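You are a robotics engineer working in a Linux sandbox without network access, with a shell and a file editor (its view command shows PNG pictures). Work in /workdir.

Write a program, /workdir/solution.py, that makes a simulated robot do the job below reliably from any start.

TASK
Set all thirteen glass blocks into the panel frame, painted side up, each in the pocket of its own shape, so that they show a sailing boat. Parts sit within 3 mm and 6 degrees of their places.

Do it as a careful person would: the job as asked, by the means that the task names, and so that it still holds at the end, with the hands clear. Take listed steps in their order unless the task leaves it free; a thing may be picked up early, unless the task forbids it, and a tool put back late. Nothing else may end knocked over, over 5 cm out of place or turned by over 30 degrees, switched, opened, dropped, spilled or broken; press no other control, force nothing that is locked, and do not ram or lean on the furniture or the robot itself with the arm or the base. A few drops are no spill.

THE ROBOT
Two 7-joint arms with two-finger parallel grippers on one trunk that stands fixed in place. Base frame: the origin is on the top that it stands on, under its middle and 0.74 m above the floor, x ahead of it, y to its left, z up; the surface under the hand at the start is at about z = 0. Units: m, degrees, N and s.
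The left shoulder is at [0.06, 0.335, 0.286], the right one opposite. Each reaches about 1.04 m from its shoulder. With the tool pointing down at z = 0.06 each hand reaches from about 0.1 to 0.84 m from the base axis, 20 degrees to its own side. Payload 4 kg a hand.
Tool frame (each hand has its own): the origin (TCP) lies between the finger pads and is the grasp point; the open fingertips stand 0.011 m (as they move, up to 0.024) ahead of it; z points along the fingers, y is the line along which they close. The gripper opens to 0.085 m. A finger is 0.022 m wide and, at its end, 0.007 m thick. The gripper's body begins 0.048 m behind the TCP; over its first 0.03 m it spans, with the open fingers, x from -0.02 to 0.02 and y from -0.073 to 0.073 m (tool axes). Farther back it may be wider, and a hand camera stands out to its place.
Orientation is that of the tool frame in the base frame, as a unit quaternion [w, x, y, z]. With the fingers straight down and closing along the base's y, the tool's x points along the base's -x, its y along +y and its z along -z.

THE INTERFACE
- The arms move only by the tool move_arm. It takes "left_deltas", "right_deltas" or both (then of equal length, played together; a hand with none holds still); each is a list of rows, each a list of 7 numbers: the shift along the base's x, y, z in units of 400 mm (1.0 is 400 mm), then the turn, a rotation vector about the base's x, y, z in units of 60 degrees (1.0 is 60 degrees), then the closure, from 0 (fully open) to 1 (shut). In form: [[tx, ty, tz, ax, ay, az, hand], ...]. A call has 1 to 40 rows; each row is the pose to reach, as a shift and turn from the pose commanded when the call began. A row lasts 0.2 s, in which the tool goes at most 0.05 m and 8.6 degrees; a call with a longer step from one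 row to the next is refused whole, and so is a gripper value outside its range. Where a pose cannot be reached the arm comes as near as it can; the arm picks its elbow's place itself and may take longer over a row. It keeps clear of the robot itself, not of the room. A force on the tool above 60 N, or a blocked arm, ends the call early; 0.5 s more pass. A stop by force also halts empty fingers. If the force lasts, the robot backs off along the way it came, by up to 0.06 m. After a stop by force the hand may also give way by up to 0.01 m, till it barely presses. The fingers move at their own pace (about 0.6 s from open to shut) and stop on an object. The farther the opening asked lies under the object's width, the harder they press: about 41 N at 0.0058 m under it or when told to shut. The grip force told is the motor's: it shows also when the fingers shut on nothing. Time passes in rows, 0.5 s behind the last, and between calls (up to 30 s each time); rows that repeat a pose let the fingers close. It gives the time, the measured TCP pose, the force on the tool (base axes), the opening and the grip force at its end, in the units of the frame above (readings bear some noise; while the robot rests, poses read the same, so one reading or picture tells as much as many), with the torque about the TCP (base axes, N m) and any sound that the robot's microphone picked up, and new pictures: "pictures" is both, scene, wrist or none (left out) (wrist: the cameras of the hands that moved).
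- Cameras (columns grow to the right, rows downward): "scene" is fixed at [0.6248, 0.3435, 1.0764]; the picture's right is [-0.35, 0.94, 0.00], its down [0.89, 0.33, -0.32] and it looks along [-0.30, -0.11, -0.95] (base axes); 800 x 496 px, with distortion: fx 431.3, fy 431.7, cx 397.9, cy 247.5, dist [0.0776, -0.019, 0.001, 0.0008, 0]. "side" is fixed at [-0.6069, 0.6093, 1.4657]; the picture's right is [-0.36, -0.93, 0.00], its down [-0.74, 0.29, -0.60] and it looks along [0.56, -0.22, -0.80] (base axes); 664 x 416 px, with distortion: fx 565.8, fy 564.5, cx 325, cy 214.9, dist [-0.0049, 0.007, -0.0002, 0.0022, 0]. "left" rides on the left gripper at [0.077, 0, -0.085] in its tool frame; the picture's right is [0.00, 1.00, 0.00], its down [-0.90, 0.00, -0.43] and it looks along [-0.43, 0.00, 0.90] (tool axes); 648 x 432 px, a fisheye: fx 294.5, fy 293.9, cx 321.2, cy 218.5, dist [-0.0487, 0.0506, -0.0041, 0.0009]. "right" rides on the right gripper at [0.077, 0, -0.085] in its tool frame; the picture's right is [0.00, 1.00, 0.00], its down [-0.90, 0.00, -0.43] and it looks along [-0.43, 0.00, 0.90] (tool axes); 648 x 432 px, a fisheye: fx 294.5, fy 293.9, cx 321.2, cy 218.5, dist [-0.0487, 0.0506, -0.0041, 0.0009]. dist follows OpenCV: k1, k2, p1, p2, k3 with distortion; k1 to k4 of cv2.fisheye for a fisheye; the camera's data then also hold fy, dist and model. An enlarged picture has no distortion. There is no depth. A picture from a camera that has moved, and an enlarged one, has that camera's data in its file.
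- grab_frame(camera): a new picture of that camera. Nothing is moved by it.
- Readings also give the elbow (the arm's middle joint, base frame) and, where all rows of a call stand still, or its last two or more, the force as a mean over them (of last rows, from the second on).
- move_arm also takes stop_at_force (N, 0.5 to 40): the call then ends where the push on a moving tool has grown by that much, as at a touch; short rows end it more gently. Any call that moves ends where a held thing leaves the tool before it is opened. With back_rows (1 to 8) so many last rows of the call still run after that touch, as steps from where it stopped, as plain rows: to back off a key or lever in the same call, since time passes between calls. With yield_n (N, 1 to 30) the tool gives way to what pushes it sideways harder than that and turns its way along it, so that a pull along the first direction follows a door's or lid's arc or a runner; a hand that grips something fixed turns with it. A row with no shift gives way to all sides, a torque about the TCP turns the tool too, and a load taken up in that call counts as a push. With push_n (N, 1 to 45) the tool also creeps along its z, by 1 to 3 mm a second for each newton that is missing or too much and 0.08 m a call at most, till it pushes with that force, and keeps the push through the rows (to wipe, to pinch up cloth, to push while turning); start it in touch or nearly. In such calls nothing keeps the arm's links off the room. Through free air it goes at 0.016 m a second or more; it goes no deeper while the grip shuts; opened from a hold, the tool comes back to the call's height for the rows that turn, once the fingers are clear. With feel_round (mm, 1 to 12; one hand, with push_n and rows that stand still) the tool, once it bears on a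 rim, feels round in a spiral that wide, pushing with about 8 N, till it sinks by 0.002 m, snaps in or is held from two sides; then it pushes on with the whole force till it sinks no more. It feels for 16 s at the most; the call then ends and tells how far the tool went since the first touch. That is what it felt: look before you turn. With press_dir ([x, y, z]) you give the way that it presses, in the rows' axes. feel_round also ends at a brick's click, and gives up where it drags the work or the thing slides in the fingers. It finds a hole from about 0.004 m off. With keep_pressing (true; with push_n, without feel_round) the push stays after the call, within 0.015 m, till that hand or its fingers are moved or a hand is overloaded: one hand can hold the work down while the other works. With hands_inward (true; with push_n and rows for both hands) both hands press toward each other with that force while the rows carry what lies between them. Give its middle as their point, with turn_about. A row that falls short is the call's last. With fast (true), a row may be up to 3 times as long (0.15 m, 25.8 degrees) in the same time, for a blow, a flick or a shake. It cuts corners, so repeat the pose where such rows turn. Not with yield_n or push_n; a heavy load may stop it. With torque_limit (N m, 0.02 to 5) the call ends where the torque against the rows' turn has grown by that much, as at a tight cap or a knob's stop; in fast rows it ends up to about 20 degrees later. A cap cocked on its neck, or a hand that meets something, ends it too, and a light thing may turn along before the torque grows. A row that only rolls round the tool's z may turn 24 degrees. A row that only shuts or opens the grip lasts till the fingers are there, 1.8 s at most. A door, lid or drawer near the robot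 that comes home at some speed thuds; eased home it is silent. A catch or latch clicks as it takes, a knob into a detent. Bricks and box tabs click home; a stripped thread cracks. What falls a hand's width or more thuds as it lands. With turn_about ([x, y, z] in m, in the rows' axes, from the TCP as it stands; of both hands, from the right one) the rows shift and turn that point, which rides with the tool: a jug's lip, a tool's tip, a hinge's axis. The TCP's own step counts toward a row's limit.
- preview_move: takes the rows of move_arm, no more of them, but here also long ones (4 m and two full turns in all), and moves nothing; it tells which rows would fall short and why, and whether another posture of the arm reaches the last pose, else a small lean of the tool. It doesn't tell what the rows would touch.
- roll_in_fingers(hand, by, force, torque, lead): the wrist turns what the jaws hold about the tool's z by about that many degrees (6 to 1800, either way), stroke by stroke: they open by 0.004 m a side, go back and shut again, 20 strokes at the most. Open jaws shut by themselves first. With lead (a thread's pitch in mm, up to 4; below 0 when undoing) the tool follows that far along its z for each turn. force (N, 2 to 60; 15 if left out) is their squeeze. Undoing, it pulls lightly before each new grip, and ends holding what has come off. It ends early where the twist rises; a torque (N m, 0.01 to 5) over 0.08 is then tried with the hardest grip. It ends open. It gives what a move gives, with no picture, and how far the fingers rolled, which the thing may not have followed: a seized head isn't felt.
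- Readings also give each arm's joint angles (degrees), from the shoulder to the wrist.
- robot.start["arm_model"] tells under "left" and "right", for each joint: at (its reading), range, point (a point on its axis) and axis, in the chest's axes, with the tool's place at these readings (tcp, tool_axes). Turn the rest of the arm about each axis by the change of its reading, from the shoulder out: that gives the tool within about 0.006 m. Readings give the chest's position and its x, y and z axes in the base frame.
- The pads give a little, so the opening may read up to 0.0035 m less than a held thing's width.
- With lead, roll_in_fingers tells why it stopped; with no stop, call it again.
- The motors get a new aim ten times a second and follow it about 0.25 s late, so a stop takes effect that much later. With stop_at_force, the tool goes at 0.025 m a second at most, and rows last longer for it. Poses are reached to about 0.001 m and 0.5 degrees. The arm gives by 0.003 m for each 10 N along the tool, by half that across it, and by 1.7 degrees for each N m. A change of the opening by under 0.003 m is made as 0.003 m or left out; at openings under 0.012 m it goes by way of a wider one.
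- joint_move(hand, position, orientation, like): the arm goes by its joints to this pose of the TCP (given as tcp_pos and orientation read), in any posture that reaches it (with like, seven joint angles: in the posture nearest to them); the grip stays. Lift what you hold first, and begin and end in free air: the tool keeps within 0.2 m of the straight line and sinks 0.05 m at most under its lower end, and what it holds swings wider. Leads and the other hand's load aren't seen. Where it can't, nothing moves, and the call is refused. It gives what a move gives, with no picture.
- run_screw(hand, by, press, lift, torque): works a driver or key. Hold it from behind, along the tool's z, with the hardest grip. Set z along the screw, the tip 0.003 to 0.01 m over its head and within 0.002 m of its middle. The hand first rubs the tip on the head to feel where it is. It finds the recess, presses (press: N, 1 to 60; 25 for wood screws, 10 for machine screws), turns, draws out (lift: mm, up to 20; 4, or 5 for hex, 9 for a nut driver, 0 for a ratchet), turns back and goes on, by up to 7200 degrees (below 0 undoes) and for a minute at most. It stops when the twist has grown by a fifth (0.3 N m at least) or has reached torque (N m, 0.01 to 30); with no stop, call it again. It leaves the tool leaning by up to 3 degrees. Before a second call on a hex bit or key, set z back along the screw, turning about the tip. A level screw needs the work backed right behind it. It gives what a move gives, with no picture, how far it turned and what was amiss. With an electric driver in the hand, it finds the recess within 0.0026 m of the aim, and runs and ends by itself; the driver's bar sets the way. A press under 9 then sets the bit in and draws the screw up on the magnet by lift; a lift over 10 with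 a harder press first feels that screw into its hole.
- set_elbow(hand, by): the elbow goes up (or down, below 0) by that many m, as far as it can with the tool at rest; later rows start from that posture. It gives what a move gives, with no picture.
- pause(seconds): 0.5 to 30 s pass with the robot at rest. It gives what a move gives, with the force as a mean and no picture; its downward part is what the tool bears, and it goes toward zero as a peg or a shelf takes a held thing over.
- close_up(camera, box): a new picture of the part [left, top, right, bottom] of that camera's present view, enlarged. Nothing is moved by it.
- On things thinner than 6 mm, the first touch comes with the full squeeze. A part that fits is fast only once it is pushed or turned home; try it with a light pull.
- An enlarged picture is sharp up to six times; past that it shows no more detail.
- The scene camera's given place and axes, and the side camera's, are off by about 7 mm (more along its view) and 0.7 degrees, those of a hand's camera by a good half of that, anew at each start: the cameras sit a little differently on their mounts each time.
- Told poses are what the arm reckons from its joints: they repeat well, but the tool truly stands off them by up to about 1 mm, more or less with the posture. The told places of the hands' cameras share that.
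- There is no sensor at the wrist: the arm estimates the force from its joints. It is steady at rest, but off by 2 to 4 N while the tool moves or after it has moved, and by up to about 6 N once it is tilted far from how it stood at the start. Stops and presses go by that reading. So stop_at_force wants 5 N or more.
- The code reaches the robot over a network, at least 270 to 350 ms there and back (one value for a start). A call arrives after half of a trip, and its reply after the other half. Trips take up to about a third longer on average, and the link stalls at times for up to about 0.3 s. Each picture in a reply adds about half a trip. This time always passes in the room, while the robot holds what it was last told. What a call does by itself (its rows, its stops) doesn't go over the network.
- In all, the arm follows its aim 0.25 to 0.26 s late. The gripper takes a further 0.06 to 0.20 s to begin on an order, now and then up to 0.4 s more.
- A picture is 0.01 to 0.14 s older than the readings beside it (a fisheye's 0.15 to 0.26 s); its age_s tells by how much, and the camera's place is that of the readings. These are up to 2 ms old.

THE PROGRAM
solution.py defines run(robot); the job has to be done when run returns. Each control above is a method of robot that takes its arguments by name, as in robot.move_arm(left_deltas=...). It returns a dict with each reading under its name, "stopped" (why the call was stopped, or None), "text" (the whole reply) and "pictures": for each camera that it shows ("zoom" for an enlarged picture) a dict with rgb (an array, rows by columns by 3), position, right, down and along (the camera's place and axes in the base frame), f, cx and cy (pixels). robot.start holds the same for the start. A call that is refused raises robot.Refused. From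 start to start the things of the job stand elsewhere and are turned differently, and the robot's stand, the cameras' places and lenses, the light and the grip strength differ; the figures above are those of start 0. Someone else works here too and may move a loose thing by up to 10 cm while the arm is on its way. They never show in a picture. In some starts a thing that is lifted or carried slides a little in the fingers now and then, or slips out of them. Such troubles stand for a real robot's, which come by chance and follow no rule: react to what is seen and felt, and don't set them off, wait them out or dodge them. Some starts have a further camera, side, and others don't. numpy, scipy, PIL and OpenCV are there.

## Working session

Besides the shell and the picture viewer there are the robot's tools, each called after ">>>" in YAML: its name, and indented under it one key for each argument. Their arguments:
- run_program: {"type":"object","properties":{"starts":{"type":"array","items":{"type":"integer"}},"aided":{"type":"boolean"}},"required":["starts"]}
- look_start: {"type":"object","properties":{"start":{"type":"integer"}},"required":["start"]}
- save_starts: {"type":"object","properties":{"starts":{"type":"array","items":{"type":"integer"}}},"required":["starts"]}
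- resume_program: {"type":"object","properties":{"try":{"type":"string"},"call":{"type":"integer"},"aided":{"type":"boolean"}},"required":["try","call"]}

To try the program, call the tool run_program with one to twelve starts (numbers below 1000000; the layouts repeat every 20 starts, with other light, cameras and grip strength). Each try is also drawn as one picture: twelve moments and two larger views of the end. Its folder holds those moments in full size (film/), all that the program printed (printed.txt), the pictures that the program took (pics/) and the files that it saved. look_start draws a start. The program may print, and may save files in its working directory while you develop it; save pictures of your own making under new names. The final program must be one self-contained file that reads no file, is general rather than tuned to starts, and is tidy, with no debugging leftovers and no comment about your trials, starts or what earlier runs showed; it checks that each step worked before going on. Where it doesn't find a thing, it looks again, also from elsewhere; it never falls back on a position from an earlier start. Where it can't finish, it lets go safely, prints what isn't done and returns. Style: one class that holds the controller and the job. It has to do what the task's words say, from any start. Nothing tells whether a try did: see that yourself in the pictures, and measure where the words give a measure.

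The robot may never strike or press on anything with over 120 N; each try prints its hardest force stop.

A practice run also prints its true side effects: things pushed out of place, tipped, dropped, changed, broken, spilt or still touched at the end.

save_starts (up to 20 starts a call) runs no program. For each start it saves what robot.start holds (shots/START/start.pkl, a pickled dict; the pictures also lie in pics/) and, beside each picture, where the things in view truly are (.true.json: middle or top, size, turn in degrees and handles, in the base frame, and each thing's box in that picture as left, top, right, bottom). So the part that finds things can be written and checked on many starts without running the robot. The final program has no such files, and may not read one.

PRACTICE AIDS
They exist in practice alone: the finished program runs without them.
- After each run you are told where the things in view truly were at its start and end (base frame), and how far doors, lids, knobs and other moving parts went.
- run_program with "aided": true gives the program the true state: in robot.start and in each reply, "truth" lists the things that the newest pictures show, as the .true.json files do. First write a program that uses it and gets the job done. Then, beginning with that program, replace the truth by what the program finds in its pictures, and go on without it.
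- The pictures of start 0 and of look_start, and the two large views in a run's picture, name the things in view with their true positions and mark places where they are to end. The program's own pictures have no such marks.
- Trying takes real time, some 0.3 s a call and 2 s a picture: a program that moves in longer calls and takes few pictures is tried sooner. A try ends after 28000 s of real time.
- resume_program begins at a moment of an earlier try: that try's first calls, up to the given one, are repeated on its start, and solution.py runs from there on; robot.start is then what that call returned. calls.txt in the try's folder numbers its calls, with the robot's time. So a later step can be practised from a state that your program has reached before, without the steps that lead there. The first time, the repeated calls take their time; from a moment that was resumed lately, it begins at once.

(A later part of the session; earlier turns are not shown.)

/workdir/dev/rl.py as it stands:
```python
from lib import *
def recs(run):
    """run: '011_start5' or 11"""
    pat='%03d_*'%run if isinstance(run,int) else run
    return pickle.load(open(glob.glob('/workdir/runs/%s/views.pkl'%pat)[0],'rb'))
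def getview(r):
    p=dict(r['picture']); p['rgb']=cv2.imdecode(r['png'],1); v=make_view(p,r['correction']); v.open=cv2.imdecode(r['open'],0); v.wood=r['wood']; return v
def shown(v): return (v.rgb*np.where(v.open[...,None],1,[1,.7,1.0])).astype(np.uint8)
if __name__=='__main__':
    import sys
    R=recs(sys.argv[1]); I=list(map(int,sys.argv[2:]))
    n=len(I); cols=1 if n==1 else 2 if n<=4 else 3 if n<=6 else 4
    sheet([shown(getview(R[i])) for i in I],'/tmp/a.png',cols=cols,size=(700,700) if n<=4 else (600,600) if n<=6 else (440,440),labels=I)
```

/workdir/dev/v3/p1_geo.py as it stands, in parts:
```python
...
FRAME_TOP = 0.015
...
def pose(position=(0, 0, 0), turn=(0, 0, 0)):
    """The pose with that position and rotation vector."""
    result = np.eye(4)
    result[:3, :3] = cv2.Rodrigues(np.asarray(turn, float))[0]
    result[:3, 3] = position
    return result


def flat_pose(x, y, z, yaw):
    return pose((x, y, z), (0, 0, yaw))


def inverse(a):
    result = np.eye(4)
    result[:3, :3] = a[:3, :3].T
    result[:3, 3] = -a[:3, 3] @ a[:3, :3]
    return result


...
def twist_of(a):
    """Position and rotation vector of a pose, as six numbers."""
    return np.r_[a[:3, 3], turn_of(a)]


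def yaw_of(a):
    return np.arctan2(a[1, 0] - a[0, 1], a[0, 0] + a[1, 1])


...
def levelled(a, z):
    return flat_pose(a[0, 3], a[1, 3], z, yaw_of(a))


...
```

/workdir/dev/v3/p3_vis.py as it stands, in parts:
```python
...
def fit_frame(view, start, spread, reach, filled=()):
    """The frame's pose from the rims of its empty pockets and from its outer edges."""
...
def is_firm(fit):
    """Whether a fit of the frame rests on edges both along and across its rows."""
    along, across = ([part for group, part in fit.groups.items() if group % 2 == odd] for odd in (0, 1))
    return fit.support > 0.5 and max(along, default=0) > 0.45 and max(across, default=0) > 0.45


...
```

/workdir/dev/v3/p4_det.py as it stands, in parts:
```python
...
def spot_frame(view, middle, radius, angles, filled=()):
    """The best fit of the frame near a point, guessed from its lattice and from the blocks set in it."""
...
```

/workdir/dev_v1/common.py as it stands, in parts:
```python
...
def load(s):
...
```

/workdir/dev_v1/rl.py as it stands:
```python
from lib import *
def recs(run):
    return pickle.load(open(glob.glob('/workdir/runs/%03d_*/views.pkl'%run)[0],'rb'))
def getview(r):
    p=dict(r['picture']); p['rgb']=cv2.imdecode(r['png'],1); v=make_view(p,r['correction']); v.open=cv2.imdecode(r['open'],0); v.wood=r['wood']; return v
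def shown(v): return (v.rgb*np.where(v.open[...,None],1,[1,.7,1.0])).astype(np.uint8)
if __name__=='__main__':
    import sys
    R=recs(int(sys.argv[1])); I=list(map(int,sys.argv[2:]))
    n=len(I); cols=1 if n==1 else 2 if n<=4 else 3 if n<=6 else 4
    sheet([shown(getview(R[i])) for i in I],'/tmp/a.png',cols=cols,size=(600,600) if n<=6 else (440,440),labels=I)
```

```bash
cd /workdir/dev; grep -n -E "transfer|look_for|note|fit_tumbled|view |slipped|relay_plan|direct_plan|search" ../runs/018_start100/trace.txt | grep -v "fit_" | sed -n 1,5p >/dev/null; awk '$1>=62 && $1<=101' ../runs/018_start100/trace.txt | cut -c1-230 | grep -v -E "paint|stand_back|travel|joint_move|fit_frame" | head -90
```

```text
 62  144.2       move_arm left 3 [0.3614, 0.2253, 0.0416] w 0.034 F [-0.1, 0.4, -1.8] g 0.1 q [11.8, 32.4, -20.0, 132.1, 52.5, 23.9, 55.4]  
 63  146.3       move_arm left 6 [0.3544, 0.2168, 0.1215] w 0.034 F [-0.9, -0.5, 0.2] g 0.0 q [1.2, 21.2, -34.9, 127.7, 34.2, 38.4, 71.8]  
 63  146.3       verify left teal <361.5 228.3 29.2 y-134.1 t0.0> 0.0400
 64  146.3         view 25 left zoom
 64  146.3         = fit_resting teal -> <361.8 227.9 28.7 y-134.0 t0.3> 
 64  146.3         note teal <361.8 227.9 28.7 y-134.0 t0.3> SEATED (array([-0.43,  0.27, -0.26]), array([-0.03, -0.26,  0.14]))
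 64  146.3       = verify -> True 
 64  146.3   = insert -> True 
 64  146.3 = direct_plan blue -> plan(right kind=[0, 180.0, 0.0, 0.0] gcost=0.00 turn=161 b=0 l=0 gap=0.052 cost=0.59 q=[61.0, 32.0, -0.0, 102.0, 0.0, 46.0, 4.0] goal=<311.5 176.5 29.1 y-134.2 t0.1>) 
 64  146.3 transfer blue plan(right kind=[0, 180.0, 0.0, 0.0] gcost=0.00 turn=161 b=0 l=0 gap=0.052 cost=0.59 q=[61.0, 32.0, -0.0, 102.0, 0.0, 46.0, 4.0] goal=<311.5 176.5 29.1 y-134.2 t0.1>)
 68  157.9   verify right blue <272.0 62.0 22.0 y65.0 t0.0> 0.0300
 69  157.9     view 26 right zoom
 69  157.9     = fit_resting blue -> None 
 69  157.9     = fit_resting blue -> None 
 69  157.9     = fit_resting cream -> None 
 69  157.9     = fit_resting cream -> None 
 69  157.9     = fit_resting cream -> None 
 69  157.9     look_for blue <272.0 62.0 22.0 y65.0 t0.0>
 69  157.9       look_at [left, right] [0.272, 0.062, 0.022] 0.2600 []
 70  160.2       = look_at -> right 
 71  160.2       view 27 right zoom
 71  160.2       = fit_resting blue -> None 
 71  160.2       = fit_resting blue -> None 
 71  160.2       = fit_resting aqua -> None 
 71  160.2       = fit_resting left sky -> None 
 71  160.2       = fit_resting left sky -> None 
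 71  160.2       = fit_resting white -> None 
 71  160.2       = fit_resting white -> None 
 71  160.2       = fit_resting white -> None 
 71  160.2       = fit_resting right sky -> None 
 71  160.2       = fit_resting right sky -> None 
 71  160.2       = fit_resting pale blue -> None 
 71  160.2       = fit_resting pale blue -> None 
 71  160.2       = fit_resting cream -> None 
 71  160.2       = fit_resting cream -> None 
 71  160.2       = fit_resting cream -> None 
 71  160.2       look_at [left, right] [0.272, 0.062, 0.022] 0.2600 [4.1888]
 72  166.3       = look_at -> right 
 73  166.3       view 28 right zoom
 73  166.3       = fit_resting blue -> None 
 73  166.3       = fit_resting blue -> None 
 73  166.3       = fit_resting aqua -> None 
 73  166.3       = fit_resting left sky -> None 
 73  166.3       = fit_resting left sky -> None 
 73  166.3       = fit_resting white -> None 
 73  166.3       = fit_resting white -> None 
 73  166.3       = fit_resting white -> None 
 73  166.3       = fit_resting right sky -> None 
 73  166.3       = fit_resting right sky -> None 
 73  166.3       = fit_resting pale blue -> None 
 73  166.3       = fit_resting pale blue -> None 
 73  166.3       = fit_resting cream -> None 
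 73  166.3       look_at [left, right] [0.272, 0.062, 0.022] 0.2600 [4.1888, 5.7596]
 74  176.8       = look_at -> right 
 75  176.8       view 29 right zoom
 75  176.8       = fit_resting blue -> None 
 75  176.8       = fit_resting blue -> None 
 75  176.8       = fit_resting aqua -> None 
 75  176.8       = fit_resting green -> None 
 75  176.8       = fit_resting left sky -> None 
 75  176.8       = fit_resting left sky -> None 
 75  176.8       = fit_resting white -> None 
 75  176.8       = fit_resting white -> None 
 75  176.8       = fit_resting white -> None 
 75  176.8       = fit_resting right sky -> None 
 75  176.8       = fit_resting right sky -> None 
 75  176.8       = fit_resting pale blue -> None 
 75  176.8       = fit_resting pale blue -> None 
 75  176.8       = fit_resting cream -> None 
 75  176.8       = fit_resting cream -> None 
 75  176.8       = fit_tumbled blue -> [<318.5 153.9 34.7 y-43.2 t109.4>, 0.2829] (13.2s)
 75  176.8     = look_for -> False (14.3s)
 75  176.8   = verify -> False (14.4s)
 75  176.8 search blue
 76  176.8   view 30 scene wide
 77  176.8   view 31 side wide
 77  176.8 = search -> True 
 77  176.8 = direct_plan blue -> plan(right kind=[0, 0.0, 0.0, 0.0] gcost=0.00 turn=161 b=0 l=0 gap=0.031 cost=0.55 q=[83.0, 36.0, 31.0, 99.0, -23.0, 51.0, -157.0] goal=<311.5 176.5 29.1 y-134.2 t0.1>) 
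 77  176.8 transfer blue plan(right kind=[0, 0.0, 0.0, 0.0] gcost=0.00 turn=161 b=0 l=0 gap=0.031 cost=0.55 q=[83.0, 36.0, 31.0, 99.0, -23.0, 51.0, -157.0] goal=<311.5 176.5 29.1 y-134.2 t0.1>)
 78  196.7   verify right blue <272.0 84.0 22.0 y65.0 t0.0> 0.0300
 79  196.7     view 32 right zoom
 79  196.7     = fit_resting blue -> None 
 79  196.7     = fit_resting blue -> None 
 79  196.7     = fit_resting cream -> None 
 79  196.7     = fit_resting cream -> None 
 79  196.7     look_for blue <272.0 84.0 22.0 y65.0 t0.0>
 79  196.7       look_at [left, right] [0.272, 0.084, 0.022] 0.2600 []
 80  200.3       = look_at -> right 
 81  200.3       view 33 right zoom
 81  200.3       = fit_resting blue -> None 
```

View /workdir/runs/018_start100/film.png

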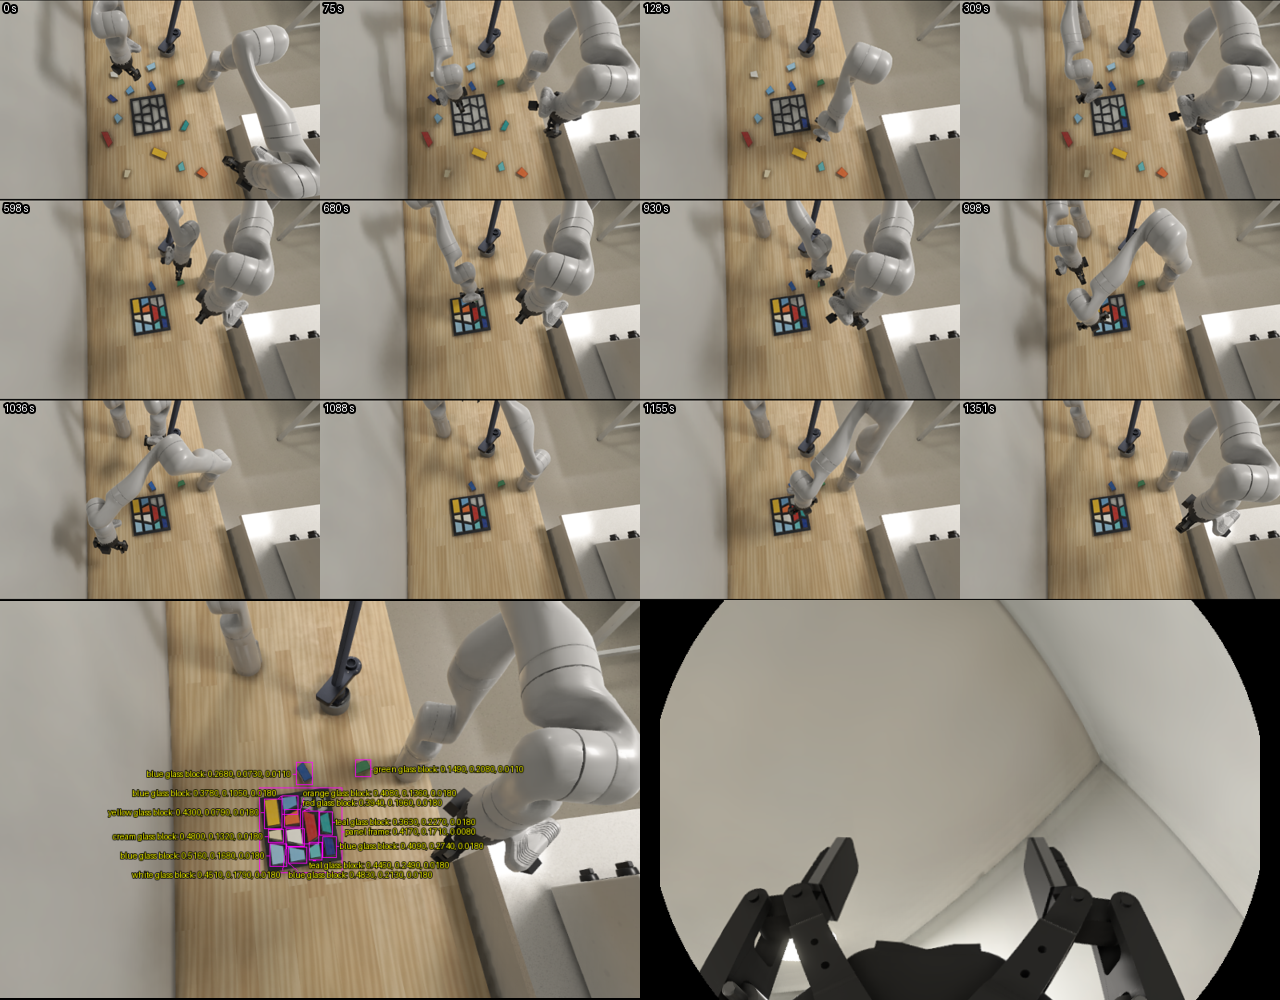

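```bash
cd /workdir/dev; awk '$1<=29' ../runs/018_start100/trace.txt | cut -c1-260 | grep -v -E "paint|stand_back|travel" | head -70; cat p3_vis.py
```

```text
  0    0.0 view 0 scene wide
  0    0.0 view 1 right wide
  0    0.0 view 2 left wide
  0    0.0 view 3 side wide
  0    0.0 find_frame dict_values([namespace(lens=namespace(focus=array([456.3, 45
  0    0.0   = fit_frame <412.0 176.0 15.0 y-136.0 t0.0> -> fit(<413.3 174.5 19.6 y-133.9 t0.3> s=0.96 n=865 {1: 1.0, 2: 1.0, 4: 0.92, 5: 0.96, 6: 0.98, 7: 0.94}) 
  0    0.0 = find_frame -> True 
  0    0.0 calibrate left
  0    0.0   look_at [left] [0.382, 0.142, 0.015] 0.2600 []
  1    3.4         joint_move right  [0.2547, -0.1335, 0.703] w 0.0851 F [-0.3, -1.0, -0.8] g 0.1 q [45.5, -20.0, 0.0, 60.0, 0.5, 95.1, 132.5] dq 0.5 dx 1 
  2    5.7       joint_move left  [0.4988, 0.3883, 0.231] w 0.0851 F [-1.2, -0.9, -0.7] g 0.0 q [1.0, 22.6, 12.2, 93.0, -4.9, 65.5, -109.1] dq 0.6 dx 2 
  3    8.0       joint_move left  [0.3985, 0.1717, 0.1645] w 0.0851 F [-1.4, -1.3, -1.2] g 0.0 q [25.1, 19.3, -0.1, 112.3, 0.5, 48.4, -85.3] dq 0.5 dx 3 
  3    8.0   = look_at -> left 
  4    8.0   view 4 left zoom
  4    8.0   = fit_frame <413.3 174.5 15.0 y-133.9 t0.0> -> fit(<420.7 175.1 22.4 y-133.8 t0.5> s=0.96 n=959 {0: 1.0, 1: 1.0, 2: 1.0, 3: 1.0, 4: 0.87, 5: 0.92, 6: 1.0, 7: 1.0}) 
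  4    8.0   look_at [left] [0.464, 0.164, 0.015] 0.2600 [4.1888]
  5   14.1       joint_move left  [0.4944, 0.1482, 0.1644] w 0.0851 F [-1.9, -1.7, -0.2] g 0.1 q [22.2, 30.0, -0.6, 94.1, 0.4, 55.9, 6.9] dq 0.6 dx 1 
  5   14.1   = look_at -> left 
  6   14.1   view 5 left zoom
  6   14.1   = fit_frame <420.7 175.1 15.0 y-133.8 t0.0> -> fit(<419.0 167.3 22.9 y-133.9 t0.5> s=0.96 n=844 {0: 1.0, 1: 1.0, 3: 1.0, 4: 0.98, 5: 0.9, 6: 0.97, 7: 0.94}) 
  6   14.1   look_at [left] [0.406, 0.211, 0.015] 0.2600 [4.1888, 2.6180]
  7   20.2       joint_move left  [0.39, 0.1806, 0.1643] w 0.0851 F [-1.7, -0.6, -0.3] g 0.0 q [25.0, 17.9, 0.9, 114.5, -0.2, 47.4, 95.9] dq 0.9 dx 1 
  7   20.2   = look_at -> left 
  8   20.2   view 6 left zoom
  8   20.2   = fit_frame <419.0 167.3 15.0 y-133.9 t0.0> -> fit(<411.9 169.2 21.8 y-133.9 t0.4> s=0.98 n=980 {0: 1.0, 1: 1.0, 2: 1.0, 3: 1.0, 4: 0.94, 5: 0.98, 6: 1.0, 7: 1.0}) 
  8   20.2   = solve_mount <411.9 169.2 15.0 y-133.9 t0.0> -> [<-0.7 2.5 8.7 y0.1 t0.5>, <416.2 172.0 15.0 y-134.1 t0.0>, 0.8145] 
  8   20.2 calibrate right
  8   20.2   look_at [right] [0.385, 0.14, 0.015] 0.2600 []
  9   23.0         joint_move left  [0.4235, 0.3474, 0.2919] w 0.0851 F [0.4, 0.8, -0.9] g 0.2 q [-2.6, 8.7, 0.6, 100.0, -0.3, 70.9, 96.2] dq 0.3 dx 2 
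 10   25.2         joint_move left  [0.3316, 0.4857, 0.4246] w 0.0851 F [0.2, -0.9, 0.4] g 0.1 q [-16.7, -0.4, 13.2, 85.4, 0.1, 94.9, 95.9] dq 13.3 dx 1 
 11   27.8       joint_move right  [0.3673, 0.0616, 0.481] w 0.0851 F [0.0, -1.1, 0.3] g 0.1 q [51.9, 9.9, 0.1, 67.9, 0.1, 79.8, 127.1] dq 0.2 dx 1 
 12   30.1       joint_move right  [0.3504, 0.1405, 0.1651] w 0.0851 F [0.5, 0.3, 1.1] g 0.1 q [56.7, 39.7, -2.8, 75.8, 2.1, 64.3, 120.3] dq 2.8 dx 6 
 12   30.1   = look_at -> right 
 13   30.1   view 7 right zoom
 13   30.1   = fit_frame <416.2 172.0 15.0 y-134.1 t0.0> -> fit(<418.5 161.5 4.5 y-133.7 t0.5> s=0.95 n=876 {0: 1.0, 2: 1.0, 3: 0.86, 4: 0.92, 5: 0.96, 6: 0.95, 7: 0.96}) 
 13   30.1   look_at [right] [0.462, 0.151, 0.015] 0.2600 [0.0000]
 14   35.9       joint_move right  [0.4632, 0.1854, 0.1652] w 0.0851 F [-0.9, 0.6, -0.5] g 0.2 q [51.6, 55.1, -0.4, 44.4, 0.2, 80.6, 38.0] dq 0.4 dx 2 
 14   35.9   = look_at -> right 
 15   35.9   view 8 right zoom
 15   35.9   = fit_frame <418.5 161.5 15.0 y-133.7 t0.0> -> fit(<407.1 168.3 4.6 y-133.8 t0.6> s=0.76 n=755 {0: 0.46, 1: 0.97, 2: 1.0, 3: 1.0, 4: 0.5, 5: 0.81, 6: 0.78, 7: 0.94}) 
 15   35.9   look_at [right] [0.395, 0.212, 0.015] 0.2600 [0.0000, 4.7124]
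 16   42.2       joint_move right  [0.4292, 0.2107, 0.1655] w 0.0851 F [0.4, -0.3, -0.2] g 0.1 q [56.0, 54.9, 1.4, 44.8, -1.3, 80.2, -54.9] dq 1.4 dx 3 
 16   42.2   = look_at -> right 
 17   42.2   view 9 right zoom
 17   42.2   = fit_frame <407.1 168.3 15.0 y-133.8 t0.0> -> fit(<406.7 171.2 4.1 y-133.8 t0.3> s=0.46 n=461 {0: 0.96, 1: 0.0, 2: 0.96, 3: 0.5, 4: 0.69, 5: 0.02, 6: 0.73, 7: 0.0}) 
 18   42.2   view 10 right wide
 18   42.2   find_frame [ns]
 18   42.2     = fit_frame <420.0 184.0 15.0 y-136.0 t0.0> -> fit(<415.7 180.5 3.9 y-133.8 t0.4> s=0.98 n=983 {0: 1.0, 1: 0.81, 2: 1.0, 3: 1.0, 4: 0.99, 5: 0.97, 6: 0.97, 7: 0.98}) 
 18   42.2   = find_frame -> True 
 18   42.2   look_at [right] [0.428, 0.137, 0.015] 0.2600 [4.7124, 3.1416]
 19   48.7       joint_move right  [0.4276, 0.1027, 0.1659] w 0.0851 F [-0.5, 0.5, 0.0] g 0.0 q [50.4, 41.5, 1.7, 72.1, -1.1, 66.3, -138.5] dq 1.7 dx 4 
 19   48.7   = look_at -> right 
 20   48.7   view 11 right zoom
 20   48.7   = fit_frame <415.7 180.5 15.0 y-133.8 t0.0> -> fit(<409.2 188.2 4.1 y-133.7 t0.4> s=0.18 n=166 {0: 0.0, 1: 0.91, 3: 0.91, 4: 0.01, 5: 0.2, 6: 0.0, 7: 0.24}) 
 21   48.7   view 12 right wide
 21   48.7   find_frame [ns]
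 21   48.7     = fit_frame <428.0 160.0 15.0 y-132.0 t0.0> -> fit(<426.7 171.7 4.0 y-133.8 t0.3> s=0.97 n=957 {0: 0.85, 1: 1.0, 2: 0.96, 3: 1.0, 4: 0.98, 5: 0.95, 6: 1.0, 7: 0.96}) 
 21   48.7   = find_frame -> True 
 21   48.7   look_at [right] [0.458, 0.204, 0.015] 0.2600 [3.1416, 1.5708]
 22   56.8       joint_move right  [0.4337, 0.1666, 0.1668] w 0.0851 F [0.2, 0.0, 0.4] g 0.1 q [52.6, 49.3, -1.0, 56.1, 1.0, 74.7, -23.4] dq 1.8 dx 3 
 23   63.6       joint_move right  [0.4277, 0.2221, 0.1654] w 0.0851 F [-0.3, -0.2, 0.5] g 0.0 q [55.7, 56.7, -1.5, 41.0, 1.2, 82.3, 93.2] dq 1.5 dx 2 
 23   63.6   = look_at -> right 
 24   63.6   view 13 right zoom
 24   63.6   = fit_frame <426.7 171.7 15.0 y-133.8 t0.0> -> fit(<422.1 169.6 4.2 y-133.7 t0.6> s=0.51 n=503 {0: 0.96, 1: 0.57, 2: 0.95, 3: 0.0, 4: 0.82, 5: 0.01, 6: 0.82, 7: 0.11}) 
 24   63.6   = solve_mount <422.1 169.6 15.0 y-133.7 t0.0> -> [<5.6 2.9 -11.4 y0.1 t0.5>, <416.9 172.9 15.0 y-133.7 t0.0>, 23.8196] 
 24   63.6   look_at [right] [0.378, 0.18, 0.015] 0.2600 [1.5708, 5.7596]
 25   69.8       joint_move right  [0.3965, 0.2101, 0.1657] w 0.0851 F [0.0, 0.6, 1.1] g 0.0 q [57.8, 51.6, 0.0, 51.6, -0.2, 76.7, 2.1] dq 0.2 dx 2 
 25   69.8   = look_at -> right 
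 26   69.8   view 14 right zoom
 26   69.8   = fit_frame <422.1 169.6 15.0 y-133.7 t0.0> -> fit(<407.8 174.0 4.6 y-133.7 t0.4> s=0.92 n=920 {0: 1.0, 1: 0.94, 2: 1.0, 3: 1.0, 4: 0.93, 5: 0.76, 6: 0.93, 7: 1.0}) 

# ----------------------------------------------------------------------------- vision

def make_view(picture, correction):
    """A picture with its corrected camera pose, and its colours as logarithms."""
    rgb = np.asarray(picture["rgb"], np.float32)
    view = SimpleNamespace(lens=lens_of(picture), told=told_pose(picture), rgb=rgb, wood=None)
    view.pose = view.told @ correction
    view.log = np.log(cv2.GaussianBlur(rgb, (0, 0), 0.7) + 8)
    view.open = np.ones(rgb.shape[:2], np.uint8)
    if view.lens.fisheye:
        view.open = cv2.erode((rgb.max(2) > 3).astype(np.uint8), np.ones((5, 5), np.uint8))
    return view


def hide(view, corners, margin=3):
    """Marks the part of a view that a convex body covers."""
    local = apply(inverse(view.pose), corners)
    if view.lens.fisheye:
        local = ((local[:, None] + local[None]) / 2).reshape(-1, 3)
    local = local[local[:, 2] > 0.005]
    if len(local) >= 3:
        hull = cv2.convexHull(np.clip(to_pixels(view.lens, local), -9000, 9000).astype(np.int32))
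        cv2.fillConvexPoly(view.open, hull, 0)
        cv2.polylines(view.open, [hull], True, 0, 2 * margin)


def copy_of(view):
    return SimpleNamespace(**{**vars(view), "open": view.open.copy()})


def is_open(view, pixels):
    return sample(view.open, np.atleast_2d(pixels)[None] if pixels.ndim < 3 else pixels) > 0


def top_view(view, low, high, z, step):
    """The view's colours as seen from above on a level plane. Rows run along y, columns along x."""
    xs, ys = np.arange(low[0], high[0], step), np.arange(low[1], high[1], step)
    grid = np.stack([*np.meshgrid(xs, ys), np.full((len(ys), len(xs)), z)], -1).astype(np.float32)
    local = apply(inverse(view.pose).astype(np.float32), grid)
    pixels = to_pixels(view.lens, local)
    seen = (local[..., 2] > 0.3 * np.linalg.norm(local, axis=-1)) & (sample(view.open, pixels) > 0)
    seen &= ((pixels > 1) & (pixels < view.lens.size - 2)).all(-1)
    return SimpleNamespace(log=sample(view.log, pixels), seen=seen, low=np.asarray(low), step=step, z=z,
                           grid=grid)


def tones(log):
    """Brightness, warmth and greenness of logarithmic colours."""
    red, green, blue = np.moveaxis(log, -1, 0)
    return np.stack([(red + green + blue) / 3, red - blue, green - (red + blue) / 2], -1)


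def wood_tone(view):
    """The tones of the table in a view, or None where it shows too little of it."""
    colours = tones(view.log[::4, ::4][view.open[::4, ::4] > 0])
    colours = colours[(colours[:, 0] > 4) & (colours[:, 1] > 0.2) & (colours[:, 1] < 1.1)
                      & (np.abs(colours[:, 2] - 0.05) < 0.2)]
    if len(colours) < 300:
        return None
    warm = np.percentile(colours[:, 1], 80)
    return np.median(colours[np.abs(colours[:, 1] - warm) < 0.1], 0)


def fill(image, polygon, value):
    cv2.fillConvexPoly(image, np.round(polygon * 16).astype(np.int32), value, cv2.LINE_8, 4)


def turned(polygon, angle):
    return polygon @ np.array([[np.cos(angle), np.sin(angle)], [-np.sin(angle), np.cos(angle)]])


def best_match(image, top, draw, radius, angles):
    """Where a drawn pattern answers best in a top view: its score and its pose."""
    half = int(radius / top.step) + 2
    padded = cv2.copyMakeBorder(image, half, half, half, half, cv2.BORDER_CONSTANT, value=0)
    best = (-np.inf, None)
    for angle in angles:
        pattern = np.zeros((2 * half + 1,) * 2, np.float32)
        draw(pattern, lambda polygon: turned(polygon, angle) / top.step + half)
        for part in (pattern > 0, pattern < 0):
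            pattern[part] /= np.abs(pattern[part]).sum()
        _, score, _, place = cv2.minMaxLoc(cv2.matchTemplate(padded, pattern, cv2.TM_CCORR))
        if score > best[0]:
            best = (score, flat_pose(*(top.low + np.array(place) * top.step), top.z, angle))
    return best


def search_frame(view, low, high, angles):
    """The frame's rough pose in a view, from its dark lattice, and how well it stands out (0 to 1)."""
    def draw(pattern, place):
        fill(pattern, place(inset(FRAME_OUTLINE, -0.012)), -1)
        fill(pattern, place(inset(FRAME_OUTLINE, 0.002)), 1)
        for shape in SHAPES.values():
            fill(pattern, place(inset(shape.pocket, 0.002)), -1)

    top = top_view(view, low, high, FRAME_TOP, 0.004)
    dark = np.clip((view.wood[0] - 0.45 - tones(top.log)[..., 0]) / 0.4, 0, 1) - 0.5
    return best_match((dark * top.seen).astype(np.float32), top, draw, 0.18, angles)


def find_edges(view, pixels, across, reach, by_colour):
    """The sharpest step to a brighter or an even colour along each direction: its offset and its strength."""
    steps = np.arange(-reach - 1.5, reach + 1.6, 0.5)
    along = across[:, ::-1] * [1, -1]
    line = pixels[:, None] + across[:, None] * steps[:, None]
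    colours = sum(sample(view.rgb, line + along[:, None] * side) for side in (-2, -1, 0, 1, 2)) / 5
    profile = colours.mean(2)
    if by_colour:
        inner = colours[:, -3:].mean(1, keepdims=True)
        profile = -np.linalg.norm(colours - inner, axis=2)
        if reach > 2.5:
            # Whatever lies beyond the first clear change of colour does not count.
            profile = np.maximum(profile, -0.2 * (inner.max(2) + 20))
            profile = np.minimum.accumulate(profile[:, ::-1], axis=1)[:, ::-1]
    profile = cv2.GaussianBlur(np.ascontiguousarray(profile), (5, 1), 1.0)
    slope = profile[:, 2:] - profile[:, :-2]
    steps = steps[1:-1]
    rows = np.arange(len(slope))
    peak = (slope * (1 - 0.4 * (steps / steps[-1]) ** 2))[:, 1:-1].argmax(1) + 1
    before, at, after = slope[rows, peak - 1], slope[rows, peak], slope[rows, peak + 1]
    offset = steps[peak] + 0.25 * np.clip((before - after) / np.minimum(before - 2 * at + after, -1e-6), -2, 2)
    return offset, np.where((peak > 1) & (peak < len(steps) - 2), at, 0)


def fit_edges(view, start, edges, spread, reach, contrast, by_colour=False):
    """Refines a thing's pose on edges that get brighter along their normals.

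    `edges` gives points, normals, group numbers and leeways in the thing's frame for a camera
    position there. `spread` is how far the pose may plausibly lie from `start`, as a twist.
    """
    to_camera, current, spread = inverse(view.pose), start, np.asarray(spread, float)
    fit = SimpleNamespace(pose=start, support=0.0, count=0, groups={})
    for fraction in (1, 0.7, 0.4, 0.2, 0):
        relative = to_camera @ current
        points, normals, groups, leeway = edges(inverse(relative)[:3, 3])
        pixels, stepped, beside = (to_pixels(view.lens, apply(relative, points + 1e-3 * shift))
                                   for shift in (0, normals, np.cross(normals, (0, 0, 1))))
        across = (beside - pixels)[:, ::-1] * [1, -1]
        across /= np.linalg.norm(across, axis=1)[:, None] + 1e-9
        scale = ((stepped - pixels) * across).sum(1) * 1e3
        across *= np.where(scale < 0, -1, 1)[:, None]
        keep = ((pixels > 4) & (pixels < view.lens.size - 5)).all(1) & is_open(view, pixels)[0]
        if keep.sum() < 12:
            return fit
        points, pixels, across, groups = points[keep], pixels[keep], across[keep], groups[keep]
        window = float(np.clip(fraction * reach * np.median(np.abs(scale[keep])), 2, 40))
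        leeway = np.abs(leeway * scale)[keep]
        stride = across * (1 + leeway / window)[:, None]
        offset, strength = find_edges(view, pixels, stride, window, by_colour)
        found, clear = pixels + stride * offset[:, None], strength > contrast
        tolerance = max(0.5, window / 5) + leeway
        for _ in range(3):
            relative = to_camera @ current
            pixels = to_pixels(view.lens, apply(relative, points))
            miss = ((found - pixels) * across).sum(1)
            nudges = np.concatenate([np.broadcast_to(np.eye(3)[:, None], (3, len(points), 3)),
                                     np.cross(np.eye(3)[:, None], points)]) * 1e-5
            slopes = ((to_pixels(view.lens, apply(relative, points + nudges)) - pixels) * across).sum(-1) * 1e5
            trust = clear / (1 + (miss / tolerance) ** 2) / (2 * tolerance) ** 2
            step = np.linalg.solve((slopes * trust) @ slopes.T + np.diag(spread ** -2),
                                   slopes @ (trust * miss) - twist_of(inverse(start) @ current) / spread ** 2)
            current = current @ pose(step[:3], step[3:])
    good = clear & (np.abs(miss) < leeway + 0.9)
    return SimpleNamespace(
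        pose=current, support=good.mean(), count=int(good.sum()),
        groups={int(group): float(good[groups == group].mean()) for group in np.unique(groups)})


def fit_frame(view, start, spread, reach, filled=()):
    """The frame's pose from the rims of its empty pockets and from its outer edges."""
    rim = outline(FRAME_OUTLINE, 0.004, 0.006)
    pockets = [outline(shape.pocket, 0.003, 0.004) for name, shape in SHAPES.items() if name not in filled]
    view = copy_of(view)
    for name in filled:
        hide(view, apply(start @ SHAPES[name].seat, prism(inset(SHAPES[name].body, -0.001), -0.014, 0)))

    def edges(camera):
        averted = ((camera[:2] - rim[0]) * rim[1]).sum(1) > 0
        parts = [(at_height(rim[0], 0)[averted], at_height(-rim[1], 0)[averted], rim[2][averted],
                  np.zeros(averted.sum()))]
        for points, normals, sides in pockets:
            slant = ((camera[:2] - points) * normals).sum(1) / camera[2]
            at_top = slant < -CHAMFER_WIDTH / CHAMFER_DEPTH
            # Seen at a grazing angle, a pocket's wall is as bright as its floor.
            high, low = (np.where(slant > limit, POCKET_FLOOR - FRAME_TOP, -CHAMFER_DEPTH * ~at_top)
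                         for limit in (0.25, 0.15))
            points = np.column_stack([points - CHAMFER_WIDTH * normals * at_top[:, None], (high + low) / 2])
            parts.append((points, at_height(normals, 0), sides + 4, (high - low) / 2 * slant))
        return [np.concatenate(part) for part in zip(*parts)]

    return fit_edges(view, start, edges, spread, reach, contrast=8)


def fit_paint(view, shape, start, spread, reach):
    """A block's pose from the edges of its paint."""
    points, normals, sides = outline(shape.paint, 0.0015, 0.002)

    def edges(camera):
        slant = ((camera[:2] - points) * normals).sum(1) / camera[2]
        # Seen flatly, a far edge blends into the glass rim behind it, and a near one shows its thickness.
        rim = 0.0006 * (slant > 0.4)
        return (np.column_stack([points - rim[:, None] * normals, -PAINT_THICKNESS * (slant < 0)]),
                at_height(normals, 0), sides, rim + PAINT_THICKNESS / 2 * np.maximum(-slant - 0.4, 0))

    return fit_edges(view, start, edges, spread, reach, contrast=5, by_colour=True)


def is_firm(fit):
    """Whether a fit of the frame rests on edges both along and across its rows."""
    along, across = ([part for group, part in fit.groups.items() if group % 2 == odd] for odd in (0, 1))
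    return fit.support > 0.5 and max(along, default=0) > 0.45 and max(across, default=0) > 0.45


def is_whole(fit, weakest=0.5):
    """Whether a fit of a block has found all four edges of its paint, the weakest along this share of its length."""
    return len(fit.groups) == 4 and min(fit.groups.values()) > weakest and fit.support > 0.55 + weakest / 2


def solve_mount(sights, frame):
    """A hand camera's correction and the frame's pose, from sights of it, and the worst sight's miss (1 is usual).

    A sight is the camera's told pose and the frame's pose as seen from the camera.
    """
    def unpack(numbers):
        return pose(numbers[:3], numbers[3:6]), levelled(frame, FRAME_TOP) @ flat_pose(*numbers[6:8], 0, numbers[8])

    def misses(numbers):
        correction, place = unpack(numbers)
        seen = [twist_of(inverse(place) @ told @ correction @ local) for told, local in sights]
        return np.r_[(seen / np.repeat((3e-4, 2e-3), 3)).ravel(), numbers / np.repeat((0.003, 0.008, 0.02), 3)]

    best = least_squares(misses, np.zeros(9), x_scale=1e-3)
    return *unpack(best.x), np.abs(best.fun[:-9]).max()
```

```bash
cd /workdir/runs; for f in 0*/trace.txt; do echo -n "$(dirname $f): "; grep "solve_mount" $f | sed -E 's/.*-> \[<([^>]*)>.*, ([0-9.]+)\].*/[\1 m\2]/' | tr '\n' ' '; echo; done | awk '!seen[$2$3$4]++' | cut -c1-170 | tail -50
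```

```text
008_start4: [-4.0 -1.1 -0.5 y-0.0 t0.1 m0.5192] [-2.9 -5.2 4.1 y0.4 t0.1 m0.5996] 
009_start0: [3.1 -1.9 -4.3 y0.1 t0.1 m0.7773] [1.8 2.2 -2.1 y-0.2 t0.3 m0.6920] 
010_start5: [3.1 -0.2 4.8 y-0.2 t0.1 m1.5307] [-0.8 3.6 7.9 y0.1 t0.2 m1.9764] 
011_start11: [-0.8 -2.6 2.1 y0.2 t0.3 m1.2845] [1.2 -0.8 0.6 y-0.0 t0.3 m1.1363] 
011_start2: [-1.5 0.1 -1.1 y-0.1 t0.2 m0.6441] [1.2 2.7 1.5 y-0.2 t0.4 m0.9926] 
011_start3: [1.3 0.9 2.3 y0.0 t0.3 m0.7019] [-0.1 4.8 4.1 y0.2 t0.3 m0.7852] 
011_start5: [3.0 -0.2 4.8 y-0.2 t0.1 m1.4959] [-0.9 3.8 7.9 y0.0 t0.2 m2.0184] 
012_start21: [-1.8 1.9 -2.1 y0.3 t0.3 m0.7530] [0.8 -3.7 2.1 y-0.1 t0.5 m0.9085] 
012_start26: [4.0 2.3 -0.5 y0.1 t0.2 m1.7707] [3.5 0.6 8.8 y-0.0 t0.3 m1.1493] 
012_start27: [2.0 4.1 -1.4 y-0.0 t0.5 m1.3834] [4.9 0.4 -5.3 y-0.4 t0.4 m0.9164] 
012_start28: [1.6 0.6 13.8 y0.2 t0.1 m1.2588] [1.5 1.5 -5.2 y0.1 t0.1 m0.9975] 
012_start29: [-0.9 2.6 0.9 y0.1 t0.3 m0.6836] [-2.4 1.8 -1.9 y-0.2 t0.1 m0.3185] 
012_start30: [-3.6 1.0 -8.6 y-0.3 t0.4 m0.4348] [-1.3 -2.1 -5.4 y0.1 t0.4 m1.3802] 
012_start32: [1.2 -2.2 -8.0 y0.0 t0.3 m1.0008] [0.8 -2.0 -14.2 y0.1 t0.4 m1.3663] 
012_start33: [1.4 1.9 -4.2 y0.1 t0.5 m0.6442] [-4.6 -2.1 -1.7 y0.0 t0.5 m1.1225] 
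013_start34: [-3.1 1.2 1.5 y-0.3 t0.5 m0.8178] [4.3 -0.4 -8.4 y0.1 t0.3 m0.5863] 
013_start35: [-5.2 -4.8 0.4 y-0.2 t0.1 m0.6125] [-2.9 0.1 5.2 y0.0 t0.4 m1.4926] 
013_start36: [-0.3 -2.8 6.6 y0.1 t0.1 m0.8577] [2.6 -0.4 -1.9 y-0.1 t0.2 m0.7678] 
013_start37: [1.9 1.6 -6.9 y-0.2 t0.7 m2.1922] [-4.2 -4.1 2.3 y0.1 t0.2 m0.7144] 
013_start38: [-0.4 2.1 8.3 y0.2 t0.1 m1.3807] [1.6 2.2 -2.6 y-0.0 t0.5 m0.9449] 
013_start39: [-1.0 -3.4 1.1 y0.0 t0.3 m0.4829] [-2.4 2.9 -2.2 y0.1 t0.3 m0.7710] 
014_start40: [-0.8 1.2 8.3 y-0.1 t0.2 m0.9174] [-4.8 2.9 3.9 y-0.1 t0.1 m0.5441] 
014_start42: [2.9 -1.3 1.3 y-0.1 t0.6 m0.5088] [5.0 -1.9 -1.6 y0.0 t0.4 m1.0075] 
014_start48: [4.6 -2.5 -2.2 y-0.0 t0.3 m0.6882] [-0.5 -2.4 -2.7 y-0.1 t0.6 m0.6571] 
014_start49: [0.6 -0.1 6.8 y-0.2 t0.3 m1.2894] [-0.1 3.9 -2.2 y-0.1 t0.1 m1.0109] 
015_start40: [-0.9 1.1 8.4 y-0.2 t0.2 m0.7565] [-5.2 2.9 3.8 y-0.3 t0.2 m0.7080] 
015_start42: [2.8 -1.4 1.4 y-0.2 t0.6 m0.7600] [5.2 -2.2 -1.7 y0.1 t0.3 m1.1061] 
015_start48: [4.6 -2.6 -2.1 y-0.1 t0.3 m0.4037] [-0.4 -2.6 -2.8 y-0.2 t0.6 m0.9734] 
015_start49: [0.7 -0.1 6.8 y-0.1 t0.3 m1.2562] [-0.0 3.7 -2.3 y-0.1 t0.1 m1.0470] 
016_start41: [4.0 2.0 -2.5 y-0.0 t0.3 m0.7923] [4.7 -1.0 -7.0 y-0.2 t0.7 m0.9424] 
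016_start43: [1.8 1.1 -1.3 y-0.2 t0.6 m1.0519] [1.0 1.3 -15.1 y0.0 t0.2 m0.9795] 
016_start44: [-1.6 -2.0 -12.4 y0.4 t0.5 m1.0700] [1.4 0.2 3.8 y-0.1 t0.4 m1.6512] 
016_start45: [2.3 2.6 -1.8 y-0.4 t0.3 m0.9850] [-1.1 -1.2 2.3 y0.2 t0.7 m0.6628] 
016_start46: [1.7 -1.5 1.5 y-0.2 t0.3 m1.0484] [-2.4 -0.7 -9.1 y-0.1 t0.2 m0.7312] 
017_start47: [1.1 0.4 8.1 y-0.1 t0.2 m0.9221] [-1.3 1.6 2.5 y-0.3 t0.1 m0.8077] 
017_start48: [4.6 -2.5 -2.1 y0.0 t0.3 m0.6999] [-0.2 -2.5 -2.8 y-0.1 t0.6 m1.1575] 
017_start50: [-0.1 -7.3 -6.0 y-0.0 t0.1 m0.9750] [1.0 -0.4 6.3 y-0.1 t0.3 m0.7764] 
017_start51: [-2.9 2.1 -3.2 y-0.0 t0.2 m1.1655] [-1.9 0.1 -0.0 y0.0 t0.2 m1.9763] 
018_start100: [-0.7 2.5 8.7 y0.1 t0.5 m0.8145] [5.6 2.9 -11.4 y0.1 t0.5 m23.8196] [6.8 -1.6 -13.3 y1.6 t0.6 m5.5263] [1.9 1.6 -11.7 y-1.2 t0.9 m11.5736] 
018_start101: [-1.4 -2.9 3.2 y-0.2 t0.4 m0.9131] [3.3 1.5 -8.6 y0.1 t0.2 m1.1570] 
018_start102: [-0.5 0.5 -7.1 y0.1 t0.1 m0.7172] [4.6 1.5 -4.0 y0.1 t0.5 m0.8156] 
018_start103: [1.4 3.9 0.8 y-0.0 t0.4 m2.6026] [-0.3 -0.7 -0.9 y-0.1 t0.4 m0.9888] 
018_start104: [0.2 -1.2 2.7 y0.1 t0.2 m0.4195] [1.0 -5.0 0.9 y0.1 t0.1 m0.8049] 
018_start105: [5.8 0.8 -4.9 y-0.3 t0.1 m0.6668] [1.1 -0.1 0.1 y0.1 t0.1 m0.6496] 
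018_start106: [1.8 -0.8 5.5 y-0.2 t0.4 m0.9190] [-0.3 0.7 -10.0 y0.2 t0.4 m0.8488] 
018_start107: [-1.9 1.2 11.0 y-0.1 t0.3 m2.8484] [-2.2 1.6 0.9 y-0.0 t0.3 m1.1080] 
018_start108: [1.4 -2.6 -4.8 y-0.1 t0.3 m0.9151] [2.0 0.9 6.8 y-0.1 t0.1 m0.8469] 
018_start109: [-2.1 1.0 2.8 y0.0 t0.3 m0.4108] [2.1 -2.1 -5.0 y0.0 t0.3 m1.1987] 
```

```bash
cd /workdir/dev; cat lib.py; cat build.py; cat x_err.py x_frame.py; cat ed.py; ls
```

```text
import glob,os,pickle,json
for _f in sorted(glob.glob('/workdir/dev/p[0-9]*_*.py')): exec(compile(open(_f).read(),_f,'exec'))
from common import load
from show import sheet
np.set_printoptions(precision=3,suppress=True,linewidth=170)
TN={'skyA':'left sky','skyB':'right sky','pale':'pale blue'}
NAMES=list(SHAPES)
def project(view, points): return to_pixels(view.lens, apply(inverse(view.pose), points))
def tpose(name,t):
    if name=='frame': return flat_pose(*t['centre'][:2],FRAME_TOP,np.radians(t['yaw']))
    b=SHAPES[name].body; c=(b.min(0)+b.max(0))/2
    return flat_pose(*t['centre'][:2],t['foot_top_z'][1],np.radians(t['yaw']))@pose((-c[0],-c[1],0))
def truth(s):
    d,th=load(s)
    return d,{TN.get(n,n):tpose(TN.get(n,n),t) for n,t in th.items()}
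def rawview(p): return SimpleNamespace(lens=lens_of(p),pose=told_pose(p),rgb=p['rgb'])
def draw(im,view,poly,T,col=(255,0,255),z=0,k=1):
    pts=outline(poly,0.01,0)[0]; uv=(project(view,apply(T,at_height(pts,z)))+.5)*k-.5
    cv2.polylines(im,[np.round(np.clip(uv,-3000,3000)*16).astype(np.int32)],True,col,1,cv2.LINE_AA,4)
def chest_of(d):
    c=pose(d['chest position']); c[:3,:3]=Rotation.from_matrix(np.array(d['chest axes']).T).as_matrix(); return c
def tool_of(r,h):
    t=pose(r[h+'_tcp_pos']); t[:3,:3]=Rotation.from_quat(np.roll(r[h+'_orientation'],-1)).as_matrix(); return t
import glob,sys
parts=[open(f).read().strip('\n') for f in sorted(glob.glob('/workdir/dev/p[0-9]_*.py'))]
s=parts[0]+'\n\n'+'\n\n\n'.join(parts[1:])+'\n'
if 'final' not in sys.argv: s+=open('/workdir/dev/hook.py').read()
for a in sys.argv[1:]:
    if a.endswith('.py'): s+=open(a).read()
open('/workdir/solution.py','w').write(s); print(len(s.split('\n')),'lines')

_lw=Glazier.lower; _E=[(3,0),(0,2.6),(-3.5,0),(2,-2.5),(0,-3.2),(-2.5,2.5),(4,0),(3,1),(-3,-1),(0,3),(3,0),(-3,0),(2.5,2.5)]; _done=set()
def _lower(self,arm,waiting,seated,fall):
    n=len(self.seated)
    if n not in _done:
        _done.add(n); d=self.frame[:3,:3]@np.r_[_E[n],0]/1000; _say('INJECT',_E[n]); waiting,seated=shifted(waiting,d),shifted(seated,d)
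    return _lw(self,arm,waiting,seated,fall)
Glazier.lower=_lower

_tr=Glazier.plan_for; _shifted={}; _rng2=np.random.default_rng(int(_tm.time())%1000)
_when=set(_rng2.choice(13,4,replace=False).tolist())|{12}
def _plan_for(self,name):
    n=len(self.seated)
    if n in _when and n not in _shifted:
        a=_rng2.uniform(0,6.28); r=_rng2.choice([.006,.015,.03,.05,.1]); t=_rng2.choice([0,1])*_rng2.uniform(-.4,.4); _shifted[n]=1
        self.frame=shifted(self.frame@pose(turn=(0,0,t)),(r*np.cos(a),r*np.sin(a),0)); _say('FRAME SHIFT %.0f mm %.0f deg'%(r*1000,np.degrees(t)))
    return _tr(self,name)
Glazier.plan_for=_plan_for
def sub(path,old,new,count=1):
    s=open(path).read(); assert s.count(old)>=1,(path,old); open(path,'w').write(s.replace(old,new,count))
def cut(path,start,end,new):
    s=open(path).read(); i=s.index(start); j=s.index(end,i) if end else len(s); open(path,'w').write(s[:i]+new+s[j:])
anom.py
ba.npy
ba.py
build.py
common.py
corr.pkl
drops.py
ed.py
held.pkl
heldset.py
hook.py
kin0.py
kin1.py
lib.py
mkheld.py
mkset.py
p0_head.py
p1_geo.py
p2_cam.py
p3_vis.py
p4_det.py
p5_kin.py
p6_plan.py
p7_job.py
q_any.py
rl.py
set.pkl
show.py
story.py
t.py
t_any.py
t_any2.py
t_any3.py
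t_any4.py
t_br.py
t_col.py
t_crop.py
t_det.py
t_dv.py
t_exact.py
t_ff.py
t_ff2.py
t_frame.py
t_h3.py
t_h4.py
t_held.py
t_held2.py
t_lay.py
t_paint.py
t_plan.py
t_right.py
t_set.py
t_set2.py
t_set3.py
t_slant.py
t_stuck.py
t_stuck2.py
t_stuck3.py
t_tab.py
t_tab2.py
t_track.py
v1
v2
v3
x_drop.py
x_err.py
x_frame.py
x_noside.py
x_probe.py
xlib.py
```

```bash
cd /workdir/dev; cat > t_cal.py <<'EOF'
from rl import *
import sys,time
rng=np.random.default_rng(1)
runs=sorted(glob.glob('/workdir/runs/01[2368]_*/views.pkl'))[int(sys.argv[1])::2]
def old(view,frame): return fit_frame(view,frame,(0.01,0.01,0.005,0.015,0.015,0.04),0.012)
def new(view,frame):
    fit=spot_frame(view,frame[:3,3],0.04,yaw_of(frame)+np.radians([-2,0,2]))
    return fit_frame(view,fit.pose,(0.01,0.01,0.005,0.015,0.015,0.04),0.004)
res={'old':[],'new':[]}
for f in runs:
    R=pickle.load(open(f,'rb'))
    cal=[r for r in R[:16] if not r['wide'] and np.allclose(r['correction'],np.eye(4))]
    for r in cal:
        v=getview(r); ref=new(v,r['frame']); ref=fit_frame(v,ref.pose,(0.01,0.01,0.005,0.015,0.015,0.04),0.003)
        loc=inverse(v.pose)@ref.pose
        if ref.support<.85: print(f[14:28],r['call'],'ref support',ref.support)
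        good=v.pose.copy(); frame=levelled(ref.pose,FRAME_TOP); good=frame@inverse(loc)
        for k in range(2):
            v.pose=good@pose(rng.normal(size=3)*(.005,.005,.012),rng.normal(size=3)*.008)
            g=frame@flat_pose(*rng.normal(size=2)*.007,0,rng.normal()*.01)
            for n,fn in(('old',old),('new',new)):
                fit=fn(v,g); t=twist_of(inverse(loc)@inverse(v.pose)@fit.pose)
                res[n].append((np.abs(t[:3]).max()*1e3,np.degrees(np.abs(t[3:]).max()),fit.support,is_firm(fit)))
for n,a in res.items():
    a=np.array(a); bad=(a[:,0]>.5)|(a[:,1]>.3)
    print(n,len(a),'bad',bad.sum(),'bad&firm',(bad&(a[:,3]>0)).sum(),'supports of bad',np.sort(a[bad,2])[-6:],'good p1/p10',np.percentile(a[~bad,2],[1,10]),'p90 err',np.percentile(a[:,:2],90,axis=0))
EOF
(OMP_NUM_THREADS=1 python3 t_cal.py 0 & OMP_NUM_THREADS=1 python3 t_cal.py 1; wait)
```

```text
012_start30/vi 5 ref support 0.5027685492801772
012_start30/vi 15 ref support 0.46450939457202506
013_start39/vi 16 ref support 0.5524553571428571
016_start45/vi 13 ref support 0.817910447761194
016_start45/vi 15 ref support 0.8489795918367347
018_start100/v 28 ref support 0.24809575625680086
old 176 bad 35 bad&firm 9 supports of bad [0.943 0.95  0.951 0.951 0.975 0.975] good p1/p10 [0.797 0.9  ] p90 err [10.911  0.658]
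new 176 bad 24 bad&firm 7 supports of bad [0.54  0.669 0.95  0.95  0.951 0.951] good p1/p10 [0.645 0.897] p90 err [4.287 0.434]
012_start29/vi 14 ref support 0.8089887640449438
012_start29/vi 16 ref support 0.47390396659707723
012_start32/vi 15 ref support 0.4572025052192067
013_start38/vi 8 ref support 0.8391038696537678
013_start38/vi 17 ref support 0.5268935236004391
018_start105/v 7 ref support 0.8362919132149902
old 180 bad 41 bad&firm 11 supports of bad [0.728 0.751 0.927 0.943 0.955 0.955] good p1/p10 [0.801 0.875] p90 err [11.066  0.881]
new 180 bad 19 bad&firm 2 supports of bad [0.353 0.48  0.49  0.491 0.521 0.943] good p1/p10 [0.476 0.875] p90 err [3.094 0.182]
```

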